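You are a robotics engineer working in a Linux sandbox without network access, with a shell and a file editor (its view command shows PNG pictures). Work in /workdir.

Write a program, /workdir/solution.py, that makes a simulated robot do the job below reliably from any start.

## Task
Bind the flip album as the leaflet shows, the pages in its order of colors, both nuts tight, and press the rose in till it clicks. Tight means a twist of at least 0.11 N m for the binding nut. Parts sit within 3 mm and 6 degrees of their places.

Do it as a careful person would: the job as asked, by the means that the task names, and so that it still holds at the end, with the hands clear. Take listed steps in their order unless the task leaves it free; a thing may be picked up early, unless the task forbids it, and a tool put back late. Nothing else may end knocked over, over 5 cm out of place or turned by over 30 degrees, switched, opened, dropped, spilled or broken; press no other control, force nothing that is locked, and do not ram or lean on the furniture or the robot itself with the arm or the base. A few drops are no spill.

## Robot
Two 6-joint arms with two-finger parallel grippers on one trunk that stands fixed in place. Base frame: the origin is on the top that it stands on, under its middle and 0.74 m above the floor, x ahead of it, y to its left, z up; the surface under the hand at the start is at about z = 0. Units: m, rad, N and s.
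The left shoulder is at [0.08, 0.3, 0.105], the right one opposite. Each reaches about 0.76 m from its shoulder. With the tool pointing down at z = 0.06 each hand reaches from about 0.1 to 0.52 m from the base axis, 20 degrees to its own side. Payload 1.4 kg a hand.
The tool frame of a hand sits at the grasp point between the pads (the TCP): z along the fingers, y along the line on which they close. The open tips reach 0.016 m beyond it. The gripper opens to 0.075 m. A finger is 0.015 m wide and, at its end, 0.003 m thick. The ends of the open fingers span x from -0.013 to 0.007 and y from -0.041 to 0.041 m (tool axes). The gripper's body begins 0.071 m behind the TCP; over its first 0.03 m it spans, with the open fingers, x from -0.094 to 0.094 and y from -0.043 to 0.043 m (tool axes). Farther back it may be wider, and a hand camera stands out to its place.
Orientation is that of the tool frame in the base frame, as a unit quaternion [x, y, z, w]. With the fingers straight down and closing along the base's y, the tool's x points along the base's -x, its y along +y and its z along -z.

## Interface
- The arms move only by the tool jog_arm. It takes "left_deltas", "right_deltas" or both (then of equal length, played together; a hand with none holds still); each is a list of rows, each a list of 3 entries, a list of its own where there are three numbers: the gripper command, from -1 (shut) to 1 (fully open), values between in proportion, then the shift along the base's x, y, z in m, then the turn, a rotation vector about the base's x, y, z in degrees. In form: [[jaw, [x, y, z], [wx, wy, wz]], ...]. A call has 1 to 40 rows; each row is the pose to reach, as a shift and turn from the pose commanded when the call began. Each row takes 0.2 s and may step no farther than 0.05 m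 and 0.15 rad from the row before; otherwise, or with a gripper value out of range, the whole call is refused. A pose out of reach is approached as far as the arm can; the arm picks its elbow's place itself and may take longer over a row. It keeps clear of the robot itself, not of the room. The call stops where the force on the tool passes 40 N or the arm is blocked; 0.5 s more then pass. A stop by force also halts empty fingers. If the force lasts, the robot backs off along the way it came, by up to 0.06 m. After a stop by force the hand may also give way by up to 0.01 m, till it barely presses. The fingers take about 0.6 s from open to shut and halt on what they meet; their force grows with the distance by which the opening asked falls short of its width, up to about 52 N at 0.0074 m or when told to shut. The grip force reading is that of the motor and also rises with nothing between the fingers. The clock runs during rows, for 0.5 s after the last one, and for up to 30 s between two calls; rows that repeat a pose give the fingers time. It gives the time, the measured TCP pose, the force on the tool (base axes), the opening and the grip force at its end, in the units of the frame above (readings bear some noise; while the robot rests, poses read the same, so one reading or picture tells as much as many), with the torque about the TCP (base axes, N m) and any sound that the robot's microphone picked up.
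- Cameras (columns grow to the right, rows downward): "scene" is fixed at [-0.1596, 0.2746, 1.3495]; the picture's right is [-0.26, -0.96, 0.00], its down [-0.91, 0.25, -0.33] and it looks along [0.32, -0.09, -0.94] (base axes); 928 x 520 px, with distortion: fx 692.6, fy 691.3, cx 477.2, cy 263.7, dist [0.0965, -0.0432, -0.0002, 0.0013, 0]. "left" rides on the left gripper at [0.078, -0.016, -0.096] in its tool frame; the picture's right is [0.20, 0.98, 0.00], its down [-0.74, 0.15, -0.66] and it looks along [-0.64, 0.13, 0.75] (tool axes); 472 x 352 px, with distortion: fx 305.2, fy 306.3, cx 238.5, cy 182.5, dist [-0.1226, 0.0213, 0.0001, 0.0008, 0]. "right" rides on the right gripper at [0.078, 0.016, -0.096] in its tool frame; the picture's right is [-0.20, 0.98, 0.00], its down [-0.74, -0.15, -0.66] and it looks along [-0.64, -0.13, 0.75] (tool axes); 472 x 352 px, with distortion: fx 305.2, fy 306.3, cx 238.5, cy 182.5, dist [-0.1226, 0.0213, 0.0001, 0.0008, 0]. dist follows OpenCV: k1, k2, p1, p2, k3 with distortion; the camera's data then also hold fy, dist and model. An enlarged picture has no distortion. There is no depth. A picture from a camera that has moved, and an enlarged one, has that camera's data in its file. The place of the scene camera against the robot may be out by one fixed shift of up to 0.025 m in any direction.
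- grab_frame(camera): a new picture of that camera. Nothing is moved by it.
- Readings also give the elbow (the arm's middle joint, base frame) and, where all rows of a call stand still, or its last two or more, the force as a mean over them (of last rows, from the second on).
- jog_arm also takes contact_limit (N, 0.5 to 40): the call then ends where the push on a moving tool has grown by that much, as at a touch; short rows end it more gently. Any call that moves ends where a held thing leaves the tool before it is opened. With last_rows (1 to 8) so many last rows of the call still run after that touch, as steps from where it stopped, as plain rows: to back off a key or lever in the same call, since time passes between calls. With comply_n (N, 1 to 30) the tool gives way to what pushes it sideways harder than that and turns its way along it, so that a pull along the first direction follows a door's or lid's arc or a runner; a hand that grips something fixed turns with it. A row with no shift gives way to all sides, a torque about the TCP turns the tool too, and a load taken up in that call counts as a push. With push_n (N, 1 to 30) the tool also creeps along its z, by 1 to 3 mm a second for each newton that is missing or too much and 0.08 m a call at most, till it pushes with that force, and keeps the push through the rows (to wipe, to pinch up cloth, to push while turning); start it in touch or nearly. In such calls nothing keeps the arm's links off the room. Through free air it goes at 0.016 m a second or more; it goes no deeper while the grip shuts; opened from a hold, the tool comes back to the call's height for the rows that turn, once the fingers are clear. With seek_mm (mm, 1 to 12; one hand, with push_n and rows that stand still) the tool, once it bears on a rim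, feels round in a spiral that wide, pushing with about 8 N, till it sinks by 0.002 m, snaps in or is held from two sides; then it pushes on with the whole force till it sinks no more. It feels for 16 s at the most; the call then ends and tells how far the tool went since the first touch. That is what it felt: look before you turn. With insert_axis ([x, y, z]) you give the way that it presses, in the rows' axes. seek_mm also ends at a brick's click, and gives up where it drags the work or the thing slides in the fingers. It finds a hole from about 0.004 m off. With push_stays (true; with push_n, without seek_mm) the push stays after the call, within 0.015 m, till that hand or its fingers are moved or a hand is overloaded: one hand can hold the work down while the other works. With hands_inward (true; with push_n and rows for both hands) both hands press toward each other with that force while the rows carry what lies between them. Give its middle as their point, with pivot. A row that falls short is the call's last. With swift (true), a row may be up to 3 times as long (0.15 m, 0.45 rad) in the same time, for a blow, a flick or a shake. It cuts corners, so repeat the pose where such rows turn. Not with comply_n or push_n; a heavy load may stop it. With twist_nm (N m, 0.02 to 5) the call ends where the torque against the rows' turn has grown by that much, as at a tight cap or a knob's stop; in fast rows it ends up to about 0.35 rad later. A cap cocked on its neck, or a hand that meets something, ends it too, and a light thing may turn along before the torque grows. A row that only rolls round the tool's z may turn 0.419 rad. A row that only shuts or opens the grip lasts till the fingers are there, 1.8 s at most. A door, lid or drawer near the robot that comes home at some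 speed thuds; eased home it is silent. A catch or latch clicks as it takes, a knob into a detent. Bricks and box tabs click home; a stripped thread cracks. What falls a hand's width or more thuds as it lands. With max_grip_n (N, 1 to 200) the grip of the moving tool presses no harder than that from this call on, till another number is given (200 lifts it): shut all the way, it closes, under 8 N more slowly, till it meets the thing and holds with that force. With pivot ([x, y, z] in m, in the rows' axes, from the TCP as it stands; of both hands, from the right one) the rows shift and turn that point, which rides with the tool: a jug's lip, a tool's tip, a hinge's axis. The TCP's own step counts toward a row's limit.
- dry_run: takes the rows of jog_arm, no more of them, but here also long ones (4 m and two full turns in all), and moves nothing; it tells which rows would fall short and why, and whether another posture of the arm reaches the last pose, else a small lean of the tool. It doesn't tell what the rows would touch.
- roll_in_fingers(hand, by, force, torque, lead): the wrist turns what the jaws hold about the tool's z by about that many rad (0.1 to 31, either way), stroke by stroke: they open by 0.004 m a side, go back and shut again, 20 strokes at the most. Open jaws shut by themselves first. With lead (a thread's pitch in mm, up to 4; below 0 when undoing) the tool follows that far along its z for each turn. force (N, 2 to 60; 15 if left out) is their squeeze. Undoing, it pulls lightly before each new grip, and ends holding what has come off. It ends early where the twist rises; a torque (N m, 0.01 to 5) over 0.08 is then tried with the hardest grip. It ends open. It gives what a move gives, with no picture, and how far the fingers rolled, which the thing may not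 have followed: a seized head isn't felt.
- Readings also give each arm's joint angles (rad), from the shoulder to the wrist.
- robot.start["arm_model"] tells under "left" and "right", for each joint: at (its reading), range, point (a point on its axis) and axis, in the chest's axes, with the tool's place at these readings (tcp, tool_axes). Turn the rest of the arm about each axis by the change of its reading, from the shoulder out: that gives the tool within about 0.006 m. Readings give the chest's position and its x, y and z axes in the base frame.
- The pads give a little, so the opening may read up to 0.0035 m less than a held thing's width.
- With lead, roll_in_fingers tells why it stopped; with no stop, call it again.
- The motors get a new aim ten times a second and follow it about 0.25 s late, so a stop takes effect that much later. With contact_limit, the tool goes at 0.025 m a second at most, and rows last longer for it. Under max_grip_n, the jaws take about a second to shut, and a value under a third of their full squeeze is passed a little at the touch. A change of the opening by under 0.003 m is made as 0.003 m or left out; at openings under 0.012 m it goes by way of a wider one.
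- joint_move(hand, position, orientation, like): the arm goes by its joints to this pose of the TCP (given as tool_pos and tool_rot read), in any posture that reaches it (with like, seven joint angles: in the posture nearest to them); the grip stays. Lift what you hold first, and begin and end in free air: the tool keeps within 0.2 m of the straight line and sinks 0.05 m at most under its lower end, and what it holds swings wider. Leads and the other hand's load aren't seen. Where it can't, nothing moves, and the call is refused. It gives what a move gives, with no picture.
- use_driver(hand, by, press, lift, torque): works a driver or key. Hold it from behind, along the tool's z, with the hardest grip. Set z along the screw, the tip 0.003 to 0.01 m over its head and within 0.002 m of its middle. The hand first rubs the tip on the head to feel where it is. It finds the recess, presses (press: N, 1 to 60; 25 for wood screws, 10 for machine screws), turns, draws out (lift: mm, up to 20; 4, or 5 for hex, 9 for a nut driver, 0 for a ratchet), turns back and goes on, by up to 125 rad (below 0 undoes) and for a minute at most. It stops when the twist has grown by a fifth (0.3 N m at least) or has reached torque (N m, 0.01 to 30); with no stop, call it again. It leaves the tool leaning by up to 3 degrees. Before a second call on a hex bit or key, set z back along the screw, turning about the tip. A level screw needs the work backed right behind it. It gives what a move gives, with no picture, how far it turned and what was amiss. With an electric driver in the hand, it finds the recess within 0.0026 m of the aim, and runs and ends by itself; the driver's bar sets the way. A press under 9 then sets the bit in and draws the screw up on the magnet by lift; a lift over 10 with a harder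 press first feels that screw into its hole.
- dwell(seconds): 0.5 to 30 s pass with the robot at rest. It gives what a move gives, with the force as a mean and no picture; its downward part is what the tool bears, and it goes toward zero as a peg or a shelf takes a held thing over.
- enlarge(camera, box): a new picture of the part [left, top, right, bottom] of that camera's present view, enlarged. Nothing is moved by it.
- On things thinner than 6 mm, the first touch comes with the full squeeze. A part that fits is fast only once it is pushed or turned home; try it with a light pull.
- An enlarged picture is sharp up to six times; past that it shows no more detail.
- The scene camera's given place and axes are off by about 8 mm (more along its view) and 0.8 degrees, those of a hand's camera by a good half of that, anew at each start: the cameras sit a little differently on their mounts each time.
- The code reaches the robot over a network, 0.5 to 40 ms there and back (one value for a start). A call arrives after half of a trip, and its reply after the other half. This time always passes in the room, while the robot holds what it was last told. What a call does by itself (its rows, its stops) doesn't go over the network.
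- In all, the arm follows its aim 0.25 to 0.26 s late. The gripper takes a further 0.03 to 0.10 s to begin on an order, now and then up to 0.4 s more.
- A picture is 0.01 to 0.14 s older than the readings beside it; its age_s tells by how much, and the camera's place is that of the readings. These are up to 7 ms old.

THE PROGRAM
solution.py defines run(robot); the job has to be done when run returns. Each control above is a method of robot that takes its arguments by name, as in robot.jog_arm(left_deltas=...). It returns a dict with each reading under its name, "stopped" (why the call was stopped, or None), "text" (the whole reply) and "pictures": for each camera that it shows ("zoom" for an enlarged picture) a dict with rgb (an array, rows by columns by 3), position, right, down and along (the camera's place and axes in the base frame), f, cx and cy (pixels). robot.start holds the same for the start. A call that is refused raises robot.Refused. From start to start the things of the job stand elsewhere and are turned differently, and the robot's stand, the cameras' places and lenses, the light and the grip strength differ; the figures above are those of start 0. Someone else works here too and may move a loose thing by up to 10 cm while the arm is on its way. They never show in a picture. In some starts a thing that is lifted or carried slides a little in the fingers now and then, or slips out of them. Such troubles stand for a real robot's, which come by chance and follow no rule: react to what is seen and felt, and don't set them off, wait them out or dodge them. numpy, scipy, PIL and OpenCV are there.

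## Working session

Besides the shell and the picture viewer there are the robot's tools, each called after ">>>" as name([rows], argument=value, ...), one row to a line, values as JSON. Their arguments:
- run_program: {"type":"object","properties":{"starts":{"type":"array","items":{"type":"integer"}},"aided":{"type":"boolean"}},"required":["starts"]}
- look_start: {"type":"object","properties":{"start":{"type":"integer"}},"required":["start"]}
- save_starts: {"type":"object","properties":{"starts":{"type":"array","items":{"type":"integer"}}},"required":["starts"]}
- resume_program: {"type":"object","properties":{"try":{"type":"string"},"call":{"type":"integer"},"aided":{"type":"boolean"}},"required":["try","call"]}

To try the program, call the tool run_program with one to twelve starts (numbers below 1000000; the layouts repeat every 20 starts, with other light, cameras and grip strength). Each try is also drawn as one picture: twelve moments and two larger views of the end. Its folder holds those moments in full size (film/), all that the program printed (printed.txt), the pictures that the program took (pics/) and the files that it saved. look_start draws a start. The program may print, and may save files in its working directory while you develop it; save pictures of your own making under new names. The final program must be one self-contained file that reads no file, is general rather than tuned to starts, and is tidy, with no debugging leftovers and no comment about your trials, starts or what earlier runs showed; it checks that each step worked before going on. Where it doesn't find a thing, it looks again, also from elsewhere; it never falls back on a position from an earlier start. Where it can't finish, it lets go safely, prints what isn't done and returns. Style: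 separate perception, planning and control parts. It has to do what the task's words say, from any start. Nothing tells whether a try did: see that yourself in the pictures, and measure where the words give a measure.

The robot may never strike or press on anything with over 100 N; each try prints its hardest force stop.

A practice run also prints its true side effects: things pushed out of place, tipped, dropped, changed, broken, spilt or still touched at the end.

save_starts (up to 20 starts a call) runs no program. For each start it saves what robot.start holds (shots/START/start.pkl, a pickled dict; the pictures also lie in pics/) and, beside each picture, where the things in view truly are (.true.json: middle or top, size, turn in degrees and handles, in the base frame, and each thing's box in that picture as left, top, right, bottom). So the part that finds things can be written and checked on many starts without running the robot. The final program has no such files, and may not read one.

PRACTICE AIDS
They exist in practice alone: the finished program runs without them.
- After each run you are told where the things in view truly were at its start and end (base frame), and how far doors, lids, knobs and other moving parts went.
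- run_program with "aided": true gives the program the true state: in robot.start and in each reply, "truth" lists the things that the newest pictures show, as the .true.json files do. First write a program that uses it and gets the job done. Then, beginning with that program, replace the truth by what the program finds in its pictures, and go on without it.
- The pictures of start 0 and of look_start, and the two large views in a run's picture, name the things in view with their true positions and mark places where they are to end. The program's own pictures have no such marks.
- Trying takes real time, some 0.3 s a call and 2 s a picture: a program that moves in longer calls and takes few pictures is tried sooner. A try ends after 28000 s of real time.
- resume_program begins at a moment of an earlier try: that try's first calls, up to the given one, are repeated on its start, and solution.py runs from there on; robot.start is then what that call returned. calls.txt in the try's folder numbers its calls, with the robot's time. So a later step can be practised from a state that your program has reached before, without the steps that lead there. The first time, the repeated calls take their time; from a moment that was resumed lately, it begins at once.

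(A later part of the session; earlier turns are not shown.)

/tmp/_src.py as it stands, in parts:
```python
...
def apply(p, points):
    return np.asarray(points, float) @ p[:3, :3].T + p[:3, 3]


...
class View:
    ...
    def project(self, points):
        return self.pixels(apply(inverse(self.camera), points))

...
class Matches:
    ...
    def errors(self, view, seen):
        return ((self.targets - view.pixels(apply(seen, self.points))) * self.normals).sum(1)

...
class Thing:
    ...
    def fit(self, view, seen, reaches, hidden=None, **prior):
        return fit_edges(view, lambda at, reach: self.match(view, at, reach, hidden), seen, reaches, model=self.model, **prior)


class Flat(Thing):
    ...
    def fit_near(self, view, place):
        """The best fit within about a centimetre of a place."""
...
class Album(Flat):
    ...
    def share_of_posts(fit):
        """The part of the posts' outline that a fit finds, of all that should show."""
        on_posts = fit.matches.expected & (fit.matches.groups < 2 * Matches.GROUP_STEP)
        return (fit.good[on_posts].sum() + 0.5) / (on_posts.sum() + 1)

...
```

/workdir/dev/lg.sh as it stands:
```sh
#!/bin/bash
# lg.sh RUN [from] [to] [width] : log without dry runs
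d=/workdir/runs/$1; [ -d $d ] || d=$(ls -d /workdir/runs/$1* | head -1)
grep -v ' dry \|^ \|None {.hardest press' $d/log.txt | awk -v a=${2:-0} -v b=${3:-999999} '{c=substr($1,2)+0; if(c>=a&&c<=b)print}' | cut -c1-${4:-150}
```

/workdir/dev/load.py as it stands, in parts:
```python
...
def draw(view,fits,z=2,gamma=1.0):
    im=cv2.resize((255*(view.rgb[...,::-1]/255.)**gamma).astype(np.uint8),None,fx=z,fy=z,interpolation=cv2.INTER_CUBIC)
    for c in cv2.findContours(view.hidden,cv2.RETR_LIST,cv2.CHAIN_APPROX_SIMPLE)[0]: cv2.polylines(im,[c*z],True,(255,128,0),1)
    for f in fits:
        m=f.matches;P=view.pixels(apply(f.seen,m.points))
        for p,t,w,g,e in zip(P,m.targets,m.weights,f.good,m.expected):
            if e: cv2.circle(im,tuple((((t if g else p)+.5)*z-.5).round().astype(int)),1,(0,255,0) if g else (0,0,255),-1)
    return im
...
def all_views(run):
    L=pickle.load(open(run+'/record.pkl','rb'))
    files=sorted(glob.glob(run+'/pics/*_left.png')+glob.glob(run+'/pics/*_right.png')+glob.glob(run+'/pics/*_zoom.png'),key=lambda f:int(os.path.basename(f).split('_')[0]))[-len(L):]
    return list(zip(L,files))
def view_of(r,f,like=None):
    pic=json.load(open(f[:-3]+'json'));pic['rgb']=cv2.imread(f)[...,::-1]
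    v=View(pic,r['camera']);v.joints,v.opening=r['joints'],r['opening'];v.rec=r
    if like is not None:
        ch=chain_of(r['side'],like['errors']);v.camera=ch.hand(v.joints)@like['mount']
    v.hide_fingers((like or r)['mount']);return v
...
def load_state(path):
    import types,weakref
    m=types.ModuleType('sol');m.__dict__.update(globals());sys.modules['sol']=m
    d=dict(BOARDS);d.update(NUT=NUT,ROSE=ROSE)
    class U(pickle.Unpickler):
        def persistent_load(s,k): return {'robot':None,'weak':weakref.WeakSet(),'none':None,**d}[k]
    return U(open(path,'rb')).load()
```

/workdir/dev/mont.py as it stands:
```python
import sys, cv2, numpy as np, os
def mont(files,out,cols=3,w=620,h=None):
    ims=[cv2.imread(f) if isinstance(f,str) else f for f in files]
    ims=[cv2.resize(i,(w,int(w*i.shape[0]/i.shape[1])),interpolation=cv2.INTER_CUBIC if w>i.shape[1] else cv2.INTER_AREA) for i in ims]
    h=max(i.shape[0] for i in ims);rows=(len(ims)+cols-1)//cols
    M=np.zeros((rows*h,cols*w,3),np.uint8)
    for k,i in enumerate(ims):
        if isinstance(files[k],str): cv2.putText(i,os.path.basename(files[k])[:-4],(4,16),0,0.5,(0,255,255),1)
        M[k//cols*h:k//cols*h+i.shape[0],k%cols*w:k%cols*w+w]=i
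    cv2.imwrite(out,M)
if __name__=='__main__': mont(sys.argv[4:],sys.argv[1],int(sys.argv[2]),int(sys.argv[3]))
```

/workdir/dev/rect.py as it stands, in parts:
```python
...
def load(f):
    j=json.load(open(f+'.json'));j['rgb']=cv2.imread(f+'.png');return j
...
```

```bash
cd /workdir && cat src/k_stack.py src/l_fit.py src/m_nuts.py src/y_job.py src/z_main.py
```

```text
ON_POSTS_PRIOR = pose_information(0.7 * MM, 0.7 * MM, 5 * MM, 2 * DEG, 5 * DEG, 0.5 * DEG)


class Stacking(Step):
    """Threads the boards onto the album's posts."""

    def seat_for(self, thing, grip):
        """How a board held with a grip is to lie in the album's frame, or None where the arm cannot do that."""
        album, seat = self.album, self.album.seat(thing.model, 0)
        for way in [seat, seat @ flat_pose(0, 0, 0, np.pi)] if thing.name == "spacer" else [seat]:
            hand = raised(album.place @ way, album.top) @ grip.hand
            if self.handler.reaches(self.arm, hand, grip.opening, album, thing, lift=POST_TOP + 14 * MM - album.top):
                return way
        return None

    def thread(self, thing, grip):
        """Brings a held board onto the posts and lets it go just above its place."""
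        arm, album, board, seat = self.arm, self.album, thing.model, self.seat_for(thing, grip)

        def over(z, y=0.0):
            return album.place @ shifted(seat, (0, y, z))

        def hole_heights():
            return apply(inverse(over(POST_TOP)) @ arm.hand @ arm.held, board.holes())[:, 2]

        def offs():
            return (apply(inverse(over(POST_TOP)) @ arm.hand @ arm.held, board.holes()) - board.holes()).ravel() * 1e3

        self.handler.carry(arm, thing, over(POST_TOP + 12 * MM, -45 * MM) @ grip.hand, SAFE_HEIGHT)
        for _ in range(5):
            self.work.check_posts(thing)
            arm.settle(over(POST_TOP + 4 * MM) @ inverse(arm.held), 0.7 * MM, stages=1)
            say("   hover", offs())
            arm.lower(hole_heights().max() + 7 * MM, overtravel=0)
            self.handler.check_held(arm, thing, strictly=False)
            say("   in", offs())
            if hole_heights().max() < -3.8 * MM:
                break
            say("MISSED", thing.name)
            arm.slide(raised(arm.hand, 20 * MM), step=5 * MM)
            arm.slide(over(POST_TOP + 12 * MM, -45 * MM) @ inverse(arm.held))
        else:
            raise Setback
        floor = album.position[2] + album.top + (4.5 if board.name == "spacer" else 0.5) * MM
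        arm.lower(lowest(arm.hand, hand_points(board.width)) - floor, overtravel=0, step=4 * MM)
        say("   down", offs() + np.tile([0, 0, POST_TOP - album.top], 2) * 1e3)
        arm.set_jaw(board.width + 10 * MM)
        thing.place, arm.held = over(album.top), None

    def height_over_seat(self, thing, view):
        """How far a board on the posts stands above its seat; None unless the picture shows it on them."""
        seat, holes = self.album.place @ self.album.seat(thing.model, self.album.top), thing.model.holes()
        for guess in (seat, *(seat @ pose(turn(EY * lean * DEG), EZ * 10 * MM) for lean in (-6, 0, 6))):
            fit = thing.fit(view, inverse(view.camera) @ guess, (8, 5, 3, 2), information=ON_POSTS_PRIOR)
            offsets = apply(inverse(seat) @ fit.world, holes) - holes
            say("layer", thing.name, fit.share, fit.count, offsets.ravel() * 1e3, tilt_of(fit.world) / DEG)
            if fit.share > 0.58 and np.abs(offsets[:, :2]).max() < 3.5 * MM and looks_right(view, thing.model, fit.seen):
                return np.abs(offsets[:, 2]).max()
        return None

    def is_stacked(self, thing):
        """Looks at the album; tells whether the board lies flat on it with the posts through its holes."""
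        if not self.work.was_delivered(thing):
            return False
        doubts = 0
        while doubts < 4:
            stacked = self.album.with_layer(thing.model)
            height = self.height_over_seat(thing, self.work.view_with(stacked, from_afar=doubts == 2))
            if height is not None and height < 4 * MM:
                return True
            if height is not None:
                say("PRESS", thing.name)
                self.work.touch((-8 * MM, HOLE_Y, stacked.top))
            doubts += 1 if height else 2
        thing.lost = True
        return False

    def stack(self, name):
        thing = max(self.world.named(name), key=lambda thing: thing.position[1])
        self.handler.bring(thing, lambda grip: self.seat_for(thing, grip) is not None,
                           lambda grip: self.thread(thing, grip), lambda: self.is_stacked(thing), self.work.set_up)
        self.album.layers = self.album.with_layer(thing.model).layers
        self.world.things.remove(thing)


class Fitting(Step):
    """Brings a round part to its seat on top of the album. foot is where its lowest point is to be."""

    PLAY, LEAN = 7 * MM, 20 * DEG

    def seat_for(self, thing, grip, foot):
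        """How a part held with a grip is to stand in the album's frame, or None where the arm cannot do that."""
        if grip.pitch > 38 * DEG:
            return None
        bearing = self.arm.chain.bearing(apply(self.album.place, foot)) - yaw_of(self.album.place)
        for swing in sorted(range(-105, 106, 15), key=lambda swing: abs(swing + 60)):
            seat = flat_pose(*(foot - EZ * thing.model.foot), bearing + swing * DEG + np.pi - yaw_of(grip.hand))
            if self.handler.reaches(self.arm, raised(self.album.place @ seat @ grip.hand, 2 * MM), thing.model.width + 6 * MM,
                                    thing, lift=25 * MM, room=1 * MM):
                return seat
        return None

    def hover(self, thing, grip, seat, height):
        """Measures a held part and the album, then holds the part upright and that high above a seat."""
        arm, foot = self.arm, EZ * thing.model.foot
        self.handler.carry(arm, thing, raised(self.album.place @ seat @ grip.hand, height + 18 * MM), SAFE_HEIGHT)
        self.work.check_posts(thing)
        lean = np.cross((arm.hand @ arm.held)[:3, 2], EZ)
        hand = pose(turn(lean * (length(lean) > 4 * DEG)) @ arm.hand[:3, :3])
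        arm.settle(shifted(hand, apply(self.album.place @ seat, foot) + EZ * height - apply(hand @ arm.held, foot)), 0.6 * MM, stages=1)
        say("   hover", self.foot_offset(thing, seat) * 1e3)

    def foot_offset(self, thing, seat):
        foot = EZ * thing.model.foot
        return apply(inverse(self.album.place) @ self.arm.hand @ self.arm.held, foot) - apply(seat, foot)

    def release(self, thing, seat):
        thing.place = self.album.place @ seat
        self.handler.let_go(self.arm, thing.model.width + 7 * MM)

    def is_seated(self, thing, foot):
        """Looks at the album; tells whether the part stands upright at its seat."""
        if not self.work.was_delivered(thing):
            return False
        seat = pose(None, foot - EZ * thing.model.foot)
        view = self.work.view_with(self.album.with_fitting(thing.model, seat))
        thing.place = goal = self.album.place @ seat
        if not self.work.lookout.sight(self.arm, thing, view):
            self.work.lookout.locate(thing)
        say("seated", thing.name, (thing.position - goal[:3, 3]) * 1e3, tilt_of(thing.place) / DEG)
        return length((thing.position - goal[:3, 3])[:2]) < self.PLAY and tilt_of(thing.place) < self.LEAN

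    def bring(self, thing, foot, deliver):
        self.handler.bring(thing, lambda grip: self.seat_for(thing, grip, foot) is not None,
                           lambda grip: deliver(thing, grip, self.seat_for(thing, grip, foot)),
                           lambda: self.is_seated(thing, foot), self.work.set_up)

    def book(self, thing, foot):
        """From now on the part counts as one with the album."""
        self.album.fittings.append((thing.model, pose(None, foot - EZ * thing.model.foot)))
        self.world.things.remove(thing)


class Screwing(Fitting):
    """Puts a nut on a post and screws it down, stroke by stroke.

    Toward the end of the thread the hand presses on the nut, so that the light album cannot turn along.
    """

    THREAD_START = 47.5 * MM
    HALF_WAY = 45 * MM
    SWING = 2.05
    FREE_STROKES = 6
    OPENING = 38 * MM
    TIGHT = 0.11
    PUSH = 20
    ALBUM_PRIOR = pose_information(3 * MM, 3 * MM, 1 * MM, 0.2 * DEG, 0.2 * DEG, 5 * DEG)

    def __init__(self, work, hole):
        super().__init__(work)
        self.hole, self.idle_torques, self.twists, self.short_steps = hole, [], [0.0] * 7, 0

    @property
    def head(self):
        return apply(self.album.place, self.hole + EZ * (self.HALF_WAY - NUT.foot))

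    @property
    def stroke_start(self):
        return pose(hand_rotation(self.arm.chain.bearing(self.head) + self.SWING), self.head + EZ * (TIP - 5 * MM))

    @property
    def swing_left(self):
        return wrap(yaw_of(self.arm.hand) - np.pi - self.arm.chain.bearing(self.head)) + self.SWING

    def drop_on_post(self, nut, grip, seat):
        for _ in range(3):
            self.hover(nut, grip, seat, POST_TOP + 3 * MM - self.THREAD_START)
            self.arm.lower(self.foot_offset(nut, seat)[2], overtravel=1 * MM, step=2 * MM)
            say("   in", self.foot_offset(nut, seat) * 1e3, self.arm.force)
            if self.foot_offset(nut, seat)[2] < 3 * MM:
                return self.release(nut, seat)
            say("MISSED", nut.name)
            self.arm.slide(raised(self.arm.hand, 20 * MM), step=5 * MM)
        raise Setback

    def take_nut(self, force):
        """Winds the wrist back, looks where the album lies and grips the nut. Gives its axis in the hand's frame, or None."""
        arm, album = self.arm, self.album
        joints = arm.chain.solve(raised(self.stroke_start, 22 * MM))
        arm.jaw = self.OPENING
        if joints is None or not arm.travel(joints, hand_points(arm.jaw), self.world.obstacles(album), height=0.07, swift=True):
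            return None
        view = arm.look()
        fit = album.fit(view, inverse(view.camera) @ album.place, (10, 7, 5, 3, 2), information=self.ALBUM_PRIOR)
        say("album", fit.share, fit.count, pose_vector(inverse(album.place) @ fit.world), nut_truth(arm.robot))
        if fit.share < 0.6 or fit.spread > 1.0 * MM:
            return None
        album.place = levelled(fit.world, MAT_TOP)
        if not arm.settle(raised(self.stroke_start, 13 * MM), 2 * MM, stages=1, run_up=5 * MM):
            return None
        arm.lower(arm.hand[2, 3] - self.stroke_start[2, 3], overtravel=1.5 * MM)
        say("   off", pose_vector(inverse(self.stroke_start) @ arm.hand))
        checkpoint("stroke")
        arm.set_jaw(0, force)
        return apply(inverse(arm.hand), self.head) * (1, 0, 1) if arm.holds(NUT.width) else None

    def is_tight(self):
        """Whether the twist has been well above the mark a few times, or above it so often that something must slip."""
        highest = np.sort(self.twists)
        return highest[-3:].mean() > 1.6 * self.TIGHT or highest[-7:].mean() > 1.3 * self.TIGHT

    def turn_pressing(self, axis):
        """One stroke in steps, which get short where the twist rises."""
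        arm, height = self.arm, self.arm.hand[2, 3]
        while self.swing_left > 0.12 and height - arm.hand[2, 3] < 9 * MM and not self.is_tight():
            if arm.force[2] < 0.7 * self.PUSH:
                arm.press(self.PUSH, 1.0)
            if self.short_steps:
                arm.roll(axis, 0.15, push_n=self.PUSH)
            elif arm.roll(axis, min(self.swing_left, 1.38), push_n=self.PUSH, twist_nm=0.15):
                self.idle_torques.append(arm.torque[2])
            else:
                self.short_steps = 4
                continue
            self.twists.append(arm.torque[2] - np.median(self.idle_torques + [0.06, 0.06]))
            self.short_steps = 3 if self.twists[-1] > 0.08 else max(self.short_steps - 1, 0)
            say("   roll", self.swing_left, "tw", arm.torque[2], self.twists[-1], arm.force, arm.opening, (arm.hand[2, 3] - height) * 1e3,
                (arm.look(), nut_truth(arm.robot))[1] if self.short_steps else "")
        arm.stop_pressing()
        say("   eased", arm.force, (arm.hand[2, 3] - height) * 1e3)

    def screw_down(self):
        arm, strokes = self.arm, 0
        for _ in range(20):
            free = strokes < self.FREE_STROKES
            axis = self.take_nut(25 if free else 200)
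            if axis is not None:
                strokes += 1
                if free:
                    arm.roll(axis, self.swing_left, sink=8 * MM, swift=True)
                else:
                    self.turn_pressing(axis)
            arm.set_jaw(self.OPENING)
            say("   open", arm.force, (arm.hand[2, 3] - self.stroke_start[2, 3]) * 1e3)
            arm.slide(raised(arm.hand, max(self.stroke_start[2, 3] + 22 * MM - arm.hand[2, 3], 0)))
            if self.is_tight():
                return
            if axis is None:
                self.work.find_album()
                self.work.set_up()
        raise Unfinished("the nut does not get tight")

    def fasten(self):
        nut = min(self.world.named("nut"), key=lambda nut: self.arm.chain.radius(nut.position))
        self.bring(nut, self.hole + EZ * self.THREAD_START, self.drop_on_post)
        self.book(nut, self.hole + EZ * self.HALF_WAY)
        checkpoint("nut on")
        self.screw_down()
        self.work.find_album()


class Decorating(Fitting):
    """Sets the rose into its hole in the front cover and presses it home."""

    PLAY, LEAN = 15 * MM, 40 * DEG

    @property
    def has_clicked(self):
        return any(word in sound for sound in self.arm.sounds for word in ("snap", "click"))

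    def press(self):
        for force, options in ((7, {}), (12, {}), (16, {}), (16, {"seek_mm": 3})):
            if not self.has_clicked:
                self.arm.press(force, 1.4, **options)
                say("   press", force, options, self.arm.force, self.arm.hand[2, 3] * 1e3, self.arm.sounds)
        self.arm.stop_pressing()

    def insert(self, rose, grip, seat):
        """Lets go of the rose only once it has clicked."""
        self.arm.sounds.clear()
        self.arm.set_jaw(0, 18)
        for _ in range(4):
            self.hover(rose, grip, seat, 6 * MM)
            self.arm.lower(self.foot_offset(rose, seat)[2] - 1.5 * MM, overtravel=0, step=1.5 * MM)
            say("   in", self.foot_offset(rose, seat) * 1e3, self.arm.force)
            if length(self.foot_offset(rose, seat)[:2]) < 1 * MM:
                self.press()
            if self.has_clicked:
                return self.release(rose, seat)
            self.arm.slide(raised(self.arm.hand, 15 * MM), step=5 * MM)
        raise Setback

    def decorate(self):
        rose, foot = self.world.named("rose")[0], apply(self.album.layers[-1][1], ROSE_HOLE)
        self.bring(rose, foot, self.insert)
        self.book(rose, foot)

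    def is_seated(self, thing, foot):
        return super().is_seated(thing, foot) and self.has_clicked


class Job:
    """The steps in their order, and what is left of them."""

    def __init__(self, robot):
        self.arms = [Arm(robot, "left"), Arm(robot, "right")]
        self.lookout = Lookout(self.arms, World())
        self.work = None
        self.steps = ([("find the parts", self.prepare, ())]
                      + [(f"stack the {name}" + " page" * (name in PAGE_ORDER) + " cover" * (name == "front"), self.stack, (name,))
                         for name in LAYERS]
                      + [("tighten a nut", self.fasten, (hole,)) for hole in BOARDS["back"].holes()]
                      + [("press the rose in", self.decorate, ())])

    def prepare(self):
        self.lookout.survey()
        self.work = Workplace(self.lookout)
        checkpoint("surveyed")
        self.work.clear_the_way()

    def stack(self, name):
        Stacking(self.work).stack(name)

    def fasten(self, hole):
        Screwing(self.work, hole).fasten()

    def decorate(self):
        Decorating(self.work).decorate()

    def do(self):
        while self.steps:
            title, step, arguments = self.steps[0]
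            checkpoint(title)
            step(*arguments)
            self.steps.pop(0)

    def withdraw(self):
        """Sets down whatever a hand still holds, and takes both hands away."""
        for arm in self.arms:
            if arm.held is not None:
                arm.touch_down()
            if not arm.parked:
                arm.stop_pressing()
                arm.set_jaw(arm.opening + 12 * MM)
                arm.slide(raised(arm.hand, max(0.11 - arm.hand[2, 3], 0)), lever=0.03)
                self.lookout.park(arm)


def run(robot):
    job = Job(robot)
    try:
        job.do()
        print("The album is bound, both nuts are tight and the rose has clicked in.")
    except (Unfinished, robot.Refused) as trouble:
        print(f"Stopped: {trouble}. Not done: " + ", ".join(title for title, _, _ in job.steps) + ".")
    finally:
        job.withdraw()
```

```bash
cd /workdir && ls runs/042_start19 && cat runs/042_start19/log.txt | cut -c1-220 | head -40; cat dev/hooks.py dev/load.py dev/show.py dev/n9.py dev/m1.py dev/build.sh; ls runs/042_start19/pics | head -50
```

```text
calls.txt
film
film.png
jogs.pkl
log.txt
pics
printed.txt
record.pkl
solution.py
state_774.pkl
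c753 sight back 0.8541 206 (3.4 1.5 -0.1 | -0.7 -0.0 -2.8) 5.94 0.6883
c756 spotted back [0.2638 0.0835 0.0056] [-0.4 0.4 -136]
c759 sight back 0.8438 204 (2.8 0.5 -0.2 | -0.2 0.1 -0.5) 5.441 0.6467
c762 spotted back [0.2638 0.0834 0.0055] [-0.2 0.6 -135.8]
c765 sight back 0.8511 206 (2.4 0.7 0.2 | -0.0 -0.0 -0.6) 5.698 0.5085
c768 spotted back [0.264 0.0834 0.0058] [-0.2 0.5 -135.9]
c771 sight back 0.868 208 (2.5 0.6 -0.1 | -0.0 0.0 -0.5) 5.622 0.4621
c774 spotted back [0.2639 0.0837 0.0059] [-0.2 0.5 -135.9]
c774 == checkpoint end
import pickle, traceback, time, os
LOG=open('log.txt','w');PICS=[0]
def fmt(x):
    if isinstance(x,np.ndarray):
        if x.shape==(6,) and getattr(fmt,'pose',True) and np.abs(x[:3]).max()<.05: return '(%.1f %.1f %.1f | %.1f %.1f %.1f)'%(*x[:3]*1e3,*x[3:]/DEG)
        return '['+' '.join('%.4g'%round(v,4 if np.abs(x).max()<.7 else 1) for v in x.ravel())+']'
    if isinstance(x,(float,np.floating)): return '%.4g'%x
    return str(x)
def say(*a):
    LOG.write('c%d '%CALLS[0]+' '.join(fmt(x) for x in a)+'\n');LOG.flush()
JOB=[None];CALLS=[0];KEEP=[False];RECORD=[];JOGS=[]
class Spy:
    def __init__(s,robot): s._r=robot;s.start=robot.start;s.Refused=robot.Refused;s.truth={}
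    def __getattr__(s,name):
        f=getattr(s._r,name)
        def g(**k):
            r=f(**k);CALLS[0]+=1
            if name=='dry_run':
                if 'every row is in reach' not in r['text']: say('   dry',r['text'][:330].replace('\n',' '))
                return r
            if name not in('grab_frame','enlarge'): JOGS.append((CALLS[0],name,k,{a:b for a,b in r.items() if a not in('pictures','truth','text')}))
            extra={a:b for a,b in r.items() if a not in s.start and a not in('taken','truth') and 'times;' not in a and 'allow' not in a and 'mean' not in a}
            if r['stopped'] or extra: say('!!',name,r['stopped'],str(extra)[:400])
            if 'truth' in r and r.get('pictures'): s.truth=r['truth']
            return r
        return g
_look=Arm.adopt
def look(self,v):
    v=_look(self,v);v.call=CALLS[0];RECORD.append(dict(call=CALLS[0],jpg=cv2.imencode('.png',v.rgb)[1] if KEEP[0] else None,lens=(v.focal,v.centre,v.dist),side=self.side,joints=v.joints,opening=v.opening,camera=v.camera,mount=self.mount,errors=self.chain.errors,held=self.held,fits=[],truth=self.robot.truth));v.record=RECORD[-1];return v
Arm.adopt=look
_fit=Thing.fit
def fit(self,view,*a,**k):
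    f=_fit(self,view,*a,**k);m=f.matches
    view.record['fits'].append(dict(name=type(self).__name__+':'+self.model.name,px=view.pixels(apply(f.seen,m.points)),good=f.good,expected=m.expected,seen=f.seen,start=a[0],share=f.share,hidden=None));return f
Thing.fit=fit
_ft=fit_turned
def fit_turned(view,part,point,known=()):
    f=_ft(view,part,point,known);m=f.matches
    view.record['fits'].append(dict(name=part.name,px=view.pixels(apply(f.seen,m.points)),good=f.good,expected=m.expected,seen=f.seen,start=point,share=f.share,hidden=None));return f
def guarded(robot,body):
    job=JOB[0]=Job(Spy(robot))
    try: body(job)
    except Exception:
        t=traceback.format_exc();say(t);print(t[-300:])
    pickle.dump(RECORD,open('record.pkl','wb'));pickle.dump(({a:b for a,b in robot.start.items() if a not in('pictures','truth')},JOGS),open('jogs.pkl','wb'))
    return job
import sys,types,io,base64,zlib
_m=types.ModuleType('sol');sys.modules['sol']=_m
for _k,_v in list(globals().items()):
    if isinstance(_v,type) and _v.__module__ in('<run_path>','__main__','builtins') and _k[0].isupper():
        try: _v.__module__='sol';setattr(_m,_k,_v)
        except TypeError: pass
def _models():
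    d=dict(BOARDS);d.update({k:globals()[k] for k in('NUT','ROSE') if k in globals()});return d
class _P(pickle.Pickler):
    def persistent_id(s,o):
        if isinstance(o,Spy): return 'robot'
        if isinstance(o,weakref.WeakSet): return 'weak'
        if isinstance(o,(View,Fit)): return 'none'
        for k,v in _models().items():
            if o is v: return k
class _U(pickle.Unpickler):
    def persistent_load(s,k): return {'robot':s.spy,'weak':weakref.WeakSet(),'none':None,**_models()}[k]
def checkpoint(tag=''):
    with open('state_%d.pkl'%CALLS[0],'wb') as f: _P(f).dump(JOB[0])
    say('== checkpoint',tag)
def resumed(robot,path,body):
    spy=Spy(robot);u=_U(open(path,'rb'));u.spy=spy;job=JOB[0]=u.load();CALLS[0]=int(path.split('_')[-1][:-4])
    try: body(job)
    except Exception:
        t=traceback.format_exc();say(t);print(t[-200:])
    pickle.dump(RECORD,open('record.pkl','wb'));pickle.dump(({a:b for a,b in robot.start.items() if a not in('pictures','truth')},JOGS),open('jogs.pkl','wb'))
    return job
def nut_truth(r):
    B=[t for t in r.truth if t['name']=='back cover']
    if not B: return ''
    B=B[0];s='album %s %d t%d'%(B['centre'][:2],B['yaw'],B['tilt'])
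    for t in sorted(r.truth,key=lambda t:-t['centre'][0]):
        if t['name'] in('binding nut','paper rose') and t['foot_top_z'][0]>.04:
            d=turn(-EZ*B['yaw']*DEG)@(np.array(t['centre'])-B['centre'])*1e3
            s+=' | %s (%.0f %.0f) z%.0f rel %d t%d'%(t['name'][-4:],d[0],d[1],t['foot_top_z'][0]*1e3,(t['yaw']-B['yaw'])%360,t['tilt'])
    return s
import glob, pickle, sys, os, json, time
sys.path.insert(0,'/workdir/dev')
from mont import mont
_src=''.join(open(f).read() for f in sorted(glob.glob('/workdir/src/[a-y]_*.py')))
open('/tmp/_src.py','w').write(_src)
exec(compile(_src,'/tmp/_src.py','exec'))
np.set_printoptions(suppress=True,linewidth=200,precision=2)
cv2.setNumThreads(1)
def draw(view,fits,z=2,gamma=1.0):
    im=cv2.resize((255*(view.rgb[...,::-1]/255.)**gamma).astype(np.uint8),None,fx=z,fy=z,interpolation=cv2.INTER_CUBIC)
    for c in cv2.findContours(view.hidden,cv2.RETR_LIST,cv2.CHAIN_APPROX_SIMPLE)[0]: cv2.polylines(im,[c*z],True,(255,128,0),1)
    for f in fits:
        m=f.matches;P=view.pixels(apply(f.seen,m.points))
        for p,t,w,g,e in zip(P,m.targets,m.weights,f.good,m.expected):
            if e: cv2.circle(im,tuple((((t if g else p)+.5)*z-.5).round().astype(int)),1,(0,255,0) if g else (0,0,255),-1)
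    return im
def truth_of(k):
    out=[]
    for f in sorted(glob.glob('/workdir/shots/%d/pics/*.true.json'%(k%20))):
        d=json.load(open(f));d=d if isinstance(d,list) else d['things']
        for t in d:
            if not any(t['name']==u['name'] and t['centre']==u['centre'] for u in out): out.append(t)
    return out
class Replay:
    def __init__(s,D): s.start=D['start'];s.pic=None
    def grab_frame(s,camera): return {'pictures':{camera:s.pic}}
def replay(run):
    D=pickle.load(open(run+'/out.pkl','rb'));rb=Replay(D);arms={s:Arm(rb,s) for s in('left','right')};views=[]
    for o in D['out']:
        a=arms[o['side']];a.note(o['last']);rb.pic=o['pic'];v=a.look();v.tag=o['tag'];v.arm=a;views.append(v)
    return D,arms,views
def calibrated(run):
    from cal1 import layout
    D,arms,views=replay(run);C=pickle.load(open(run+'/cal.pkl','rb'))
    for s,a in arms.items():
        a.mount=C[s][0];a.chain.adopt(C[s][1])
        for v in views:
            if v.arm is a: a.update(v)
    if 'G' not in C:
        lay=dict(layout(D['truth']));F=[f for v in views[:10] for f in find_boards(v,['yellow','purple','green','front','blue'])]
        A=np.array([complex(*lay[f.model.name][:2,3]) for f in F]);B=np.array([complex(*f.world[:2,3]) for f in F]);z=((B-B.mean())*np.conj(A-A.mean())).sum();z/=abs(z);t=B.mean()-z*A.mean()
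        C['G']=flat_pose(t.real,t.imag,0,np.angle(z));C['boards']=[(n,C['G']@W) for n,W in layout(D['truth'])];pickle.dump(C,open(run+'/cal.pkl','wb'))
    D['G']=C['G'];D['boards']=C['boards']
    return D,arms,views
def recorded(run,call):
    L=pickle.load(open(run+'/record.pkl','rb'))
    files=sorted(glob.glob(run+'/pics/*_left.png')+glob.glob(run+'/pics/*_right.png')+glob.glob(run+'/pics/*_zoom.png'),key=lambda f:int(os.path.basename(f).split('_')[0]))[-len(L):]
    r,f=[(r,f) for r,f in zip(L,files) if r['call']<=call][-1]
    pic=json.load(open(f[:-3]+'json'));pic['rgb']=cv2.imread(f)[...,::-1]
    v=View(pic,r['camera']);v.joints,v.opening=r['joints'],r['opening'];v.hide_fingers(r['mount']);v.rec=r
    return v
def kept(run):
    out=[]
    for r in pickle.load(open(run+'/record.pkl','rb')):
        if r.get('jpg') is None: continue
        f,c,d=r['lens'];C=r['camera']
        v=View(dict(rgb=cv2.imdecode(r['jpg'],1),f=f[0],fy=f[1],cx=c[0],cy=c[1],dist=d,right=C[:3,0],down=C[:3,1],along=C[:3,2],position=C[:3,3]),C)
        v.joints,v.opening=r['joints'],r['opening'];v.hide_fingers(r['mount']);v.rec=r;out.append(v)
    return out
def all_views(run):
    L=pickle.load(open(run+'/record.pkl','rb'))
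    files=sorted(glob.glob(run+'/pics/*_left.png')+glob.glob(run+'/pics/*_right.png')+glob.glob(run+'/pics/*_zoom.png'),key=lambda f:int(os.path.basename(f).split('_')[0]))[-len(L):]
    return list(zip(L,files))
def view_of(r,f,like=None):
    pic=json.load(open(f[:-3]+'json'));pic['rgb']=cv2.imread(f)[...,::-1]
    v=View(pic,r['camera']);v.joints,v.opening=r['joints'],r['opening'];v.rec=r
    if like is not None:
        ch=chain_of(r['side'],like['errors']);v.camera=ch.hand(v.joints)@like['mount']
    v.hide_fingers((like or r)['mount']);return v
_START=[None]
def chain_of(side,errors=None):
    if _START[0] is None: _START[0]=pickle.load(open('/workdir/shots/0/start.pkl','rb'))
    ch=CalibratedChain(_START[0],side)
    if errors is not None: ch.adopt(errors)
    return ch
def load_state(path):
    import types,weakref
    m=types.ModuleType('sol');m.__dict__.update(globals());sys.modules['sol']=m
    d=dict(BOARDS);d.update(NUT=NUT,ROSE=ROSE)
    class U(pickle.Unpickler):
        def persistent_load(s,k): return {'robot':None,'weak':weakref.WeakSet(),'none':None,**d}[k]
    return U(open(path,'rb')).load()
import sys,pickle,glob,cv2,os,numpy as np
sys.path.insert(0,'/workdir/dev')
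from mont import mont
run=sys.argv[1];L=pickle.load(open(run+'/record.pkl','rb'));R={r['call']:r for r in L};ims=[];W=int(sys.argv[2])
files=sorted([f for f in glob.glob(run+'/pics/*_left.png')+glob.glob(run+'/pics/*_right.png')+glob.glob(run+'/pics/*_zoom.png')],key=lambda f:int(os.path.basename(f).split('_')[0]))[-len(L):]
F_={r['call']:f for r,f in zip(L,files)}
for c in map(int,sys.argv[3:]):
    k=max(x for x in R if x<=c);r=R[k];f=F_[k]
    im=cv2.resize((255*(cv2.imread(f)/255.)**.8).astype(np.uint8),None,fx=2,fy=2,interpolation=cv2.INTER_CUBIC)
    for F in r['fits']:
        for p,g,e in zip(F['px'],F['good'],F['expected']):
            if e: cv2.circle(im,tuple(((p+.5)*2-.5).round().astype(int)),2 if W<700 else 1,(0,255,0) if g else (0,0,255),-1)
    cv2.putText(im,str(k),(4,30),0,1,(0,255,255),2);ims.append(im)
mont(ims,'/workdir/v/a.png',min(len(ims),max(1,1420//W)),W)
def body(job):
    w=job.work;arm=w.arm;arm.note(arm.robot.start);arm.lose_aim();arm.jaw=arm.opening;arm.held=None
    arm.slide(raised(arm.hand,.02))
    try: w.find_album();print('ok')
    except Unfinished as e: print(e)
    checkpoint('end')
def run(robot): resumed(robot,'/workdir/runs/040_start19/state_748.pkl',body)
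def body(job):
    try: job.do();print('DONE');say('DONE')
    finally:
        try:
            if job.work and job.work.album.fittings: say('final',nut_truth(job.work.arm.robot))
        finally: job.withdraw()
def run(robot):
    guarded(robot,body)
#!/bin/bash
cd /workdir; if [ -z "$1" ]; then cat src/[a-z]_*.py > solution.py; else cat src/[a-y]_*.py dev/hooks.py $1 > solution.py; fi; python3 -m py_compile solution.py && wc -l solution.py
822_left.json
822_left.png
825_left.json
825_left.png
828_left.json
828_left.png
831_left.json
831_left.png
834_left.json
834_left.png
837_left.json
837_left.png
840_left.json
840_left.png
843_left.json
843_left.png
```

```bash
cd /workdir && python3 dev/show.py runs/042_start19 940 753 756 && dev/lg.sh 040_start19 600 800 200 | tail -40
```

```text
c700    roll 1.337 tw 0.04 -0.02 [0.5 -1.1 22.1] 0.0204 -4.383 
c701    roll -0.004834 tw 0.02 -0.04 [-6.6 -0.4 19.4] 0.0204 -5.374 
c704    eased [-0.7 1.4 1.7] -4.413
c705    open [0.4 0 0.9] -7.426
c709 album 0.9706 152 (-0.3 -0.9 -0.4 | 0.1 -0.0 0.7) album [0.26, 0.08] -135 t0 |  nut (-45 20) z50 rel 264 t0
c712    off (-0.4 -0.1 0.1 | 0.1 -0.1 -0.1)
c712 == checkpoint stroke
c715    roll 2.723 tw 0.05 -0.005 [-0.6 3.7 20.6] 0.0204 -2.999 
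c716    roll 1.339 tw 0.06 0 [1.2 -0.8 21.8] 0.0204 -4.01 
c717    roll -0.003863 tw 0.06 0 [-3.7 -1.7 20.9] 0.0204 -5.31 
c721    eased [-0.2 -0.2 -0.1] -4.127
c722    open [-1.5 1.1 0.5] -5.52
c726 album 0.8937 154 (-0.8 -1.5 -0.4 | 0.1 0.0 1.2) album [0.26, 0.082] -134 t0 |  nut (-44 20) z49 rel 23 t0
c731    off (-0.8 -0.1 -0.6 | 0.3 -0.1 -0.1)
c731 == checkpoint stroke
c734    roll 2.732 tw 0.04 -0.02 [-1.6 3.3 21.8] 0.0207 -2.921 
c735    roll 1.345 tw 0.09 0.03 [1 -1.3 21.9] 0.0204 -3.901 
c736    roll -0.01205 tw 0.06 0 [-4.3 -2.4 22.1] 0.0204 -5.131 
c740    eased [-0.7 0.6 1] -4.136
c741    open [0.1 -0.5 0.7] -5.179
c745 album 0.9913 151 (-1.4 0.5 -0.2 | 0.1 -0.0 0.3) album [0.261, 0.082] -134 t0 |  nut (-45 19) z49 rel 143 t0
c748    off (-0.6 0.4 -0.0 | 0.2 0.0 -0.2)
c748 == checkpoint stroke
c751 !! jog_arm stopped in row 5 (left hand): the torque grew by the amount asked; the commanded pose is now the measured one {'stopped in row 5 (left hand)': 'the torque grew by the amount asked; the
c754    roll 3.472 tw 0.16 0.1 [-0.2 3 18.5] 0.0207 -2.504 album [0.26, 0.081] -135 t0 |  nut (-45 20) z49 rel 105 t0
c756    roll 3.331 tw 0.15 0.09 [0.1 5.4 19.8] 0.0207 -2.909 album [0.26, 0.081] -135 t0 |  nut (-45 20) z49 rel 97 t0
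c758    roll 3.19 tw 0.22 0.16 [-0.5 5.3 21.3] 0.0207 -3.111 album [0.26, 0.081] -135 t0 |  nut (-45 21) z49 rel 89 t0
c760    roll 3.046 tw 0.23 0.17 [-0.5 5.1 20.7] 0.0207 -3.19 album [0.26, 0.08] -136 t0 |  nut (-46 19) z49 rel 82 t0
c762    roll 2.899 tw 0.28 0.22 [0.5 4.8 20.7] 0.0211 -3.453 album [0.26, 0.08] -136 t0 |  nut (-45 20) z48 rel 74 t0
c766    eased [0.2 -0.7 1.8] -2.157
c767    open [0.2 0 1.3] -3.659
c772 sight back 0.8352 203 (2.8 0.9 -0.0 | -0.6 -0.0 -2.0) 5.967 0.6461
c775 spotted back [0.2638 0.0846 0.0058] [-0.4 0.6 -134.9]
c778 sight back 0.831 201 (2.1 0.6 -0.1 | -0.1 0.2 -0.5) 5.716 0.6712
c781 spotted back [0.2641 0.0846 0.0057] [0 0.4 -134.9]
c784 sight back 0.8859 212 (2.8 0.2 -0.1 | -0.4 -0.2 -0.7) 5.627 0.6878
c787 spotted back [0.2635 0.0846 0.0057] [0 0.7 -134.9]
c790 sight back 0.8042 198 (2.3 0.9 -0.3 | 0.0 -0.2 -0.6) 5.407 0.5033
c793 spotted back [0.2638 0.0843 0.006] [-0.2 0.4 -135]
c793 final album [0.259, 0.082] -135 t0 |  nut (-45 21) z49 rel 73 t0
```

View /workdir/v/a.png

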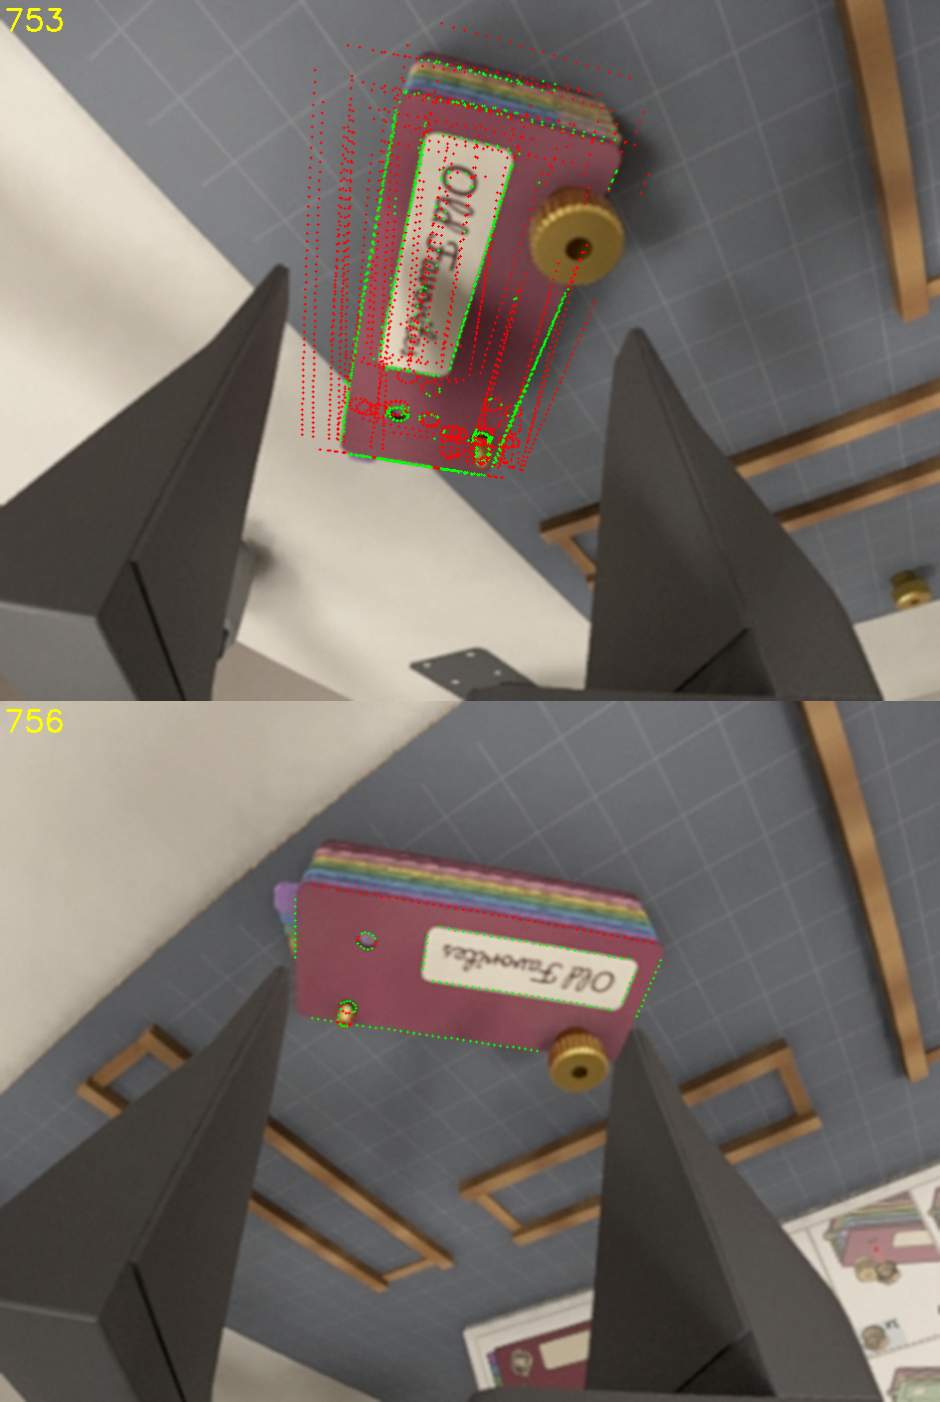

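```bash
cd /workdir && cat > /tmp/t.py <<'E'
exec(open('/workdir/dev/load.py').read())
job=load_state('runs/042_start19/state_774.pkl');al=job.work.album
V=all_views('runs/042_start19')
ims=[]
for r,f in V[::2]:
    v=view_of(r,f);fit=al.fit_near(v,al.place)
    on=fit.matches.expected&(fit.matches.groups<40)
    print(r['call'],fit.share,fit.count,fit.spread,al.share_of_posts(fit),on.sum(),fit.good[on].sum(),fit.errors[on])
    im=draw(v,[fit],8);c=(v.project(apply(fit.world,[.045,.02,.05]))*8).astype(int)
    ims.append(im[c[1]-200:c[1]+200,c[0]-200:c[0]+200])
mont(ims,'v/a.png',4,350)
E
python3 /tmp/t.py
```

```text
753 0.8488284202569917 205 0.00011530938690375325 0.23333333333333334 14 3 [ 1.64  1.22 -1.3  -1.78  1.61  1.71  1.72  1.38  0.37  0.12  0.14 -1.35 -1.43 -1.34]
759 0.8491118669690098 205 0.00011516569111309061 0.23333333333333334 14 3 [ 1.33 -0.71 -1.49 -1.6   1.68  1.82  1.85  1.35 -0.69  0.39 -2.02 -1.25 -1.35 -1.38]
765 0.8510959939531368 206 0.0001144439407366159 0.16666666666666666 14 2 [ 1.54  0.46 -1.49 -1.73  1.59  1.69  1.78  1.31 -2.95 -0.09 -2.94 -1.27 -1.36 -1.4 ]
771 0.8627173091458806 207 0.00011242832787352911 0.3 14 4 [ 1.44  0.8  -1.58 -1.87  1.54  1.73  1.74  1.2   0.23 -0.7  -0.19 -1.04 -1.46 -1.37]
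```

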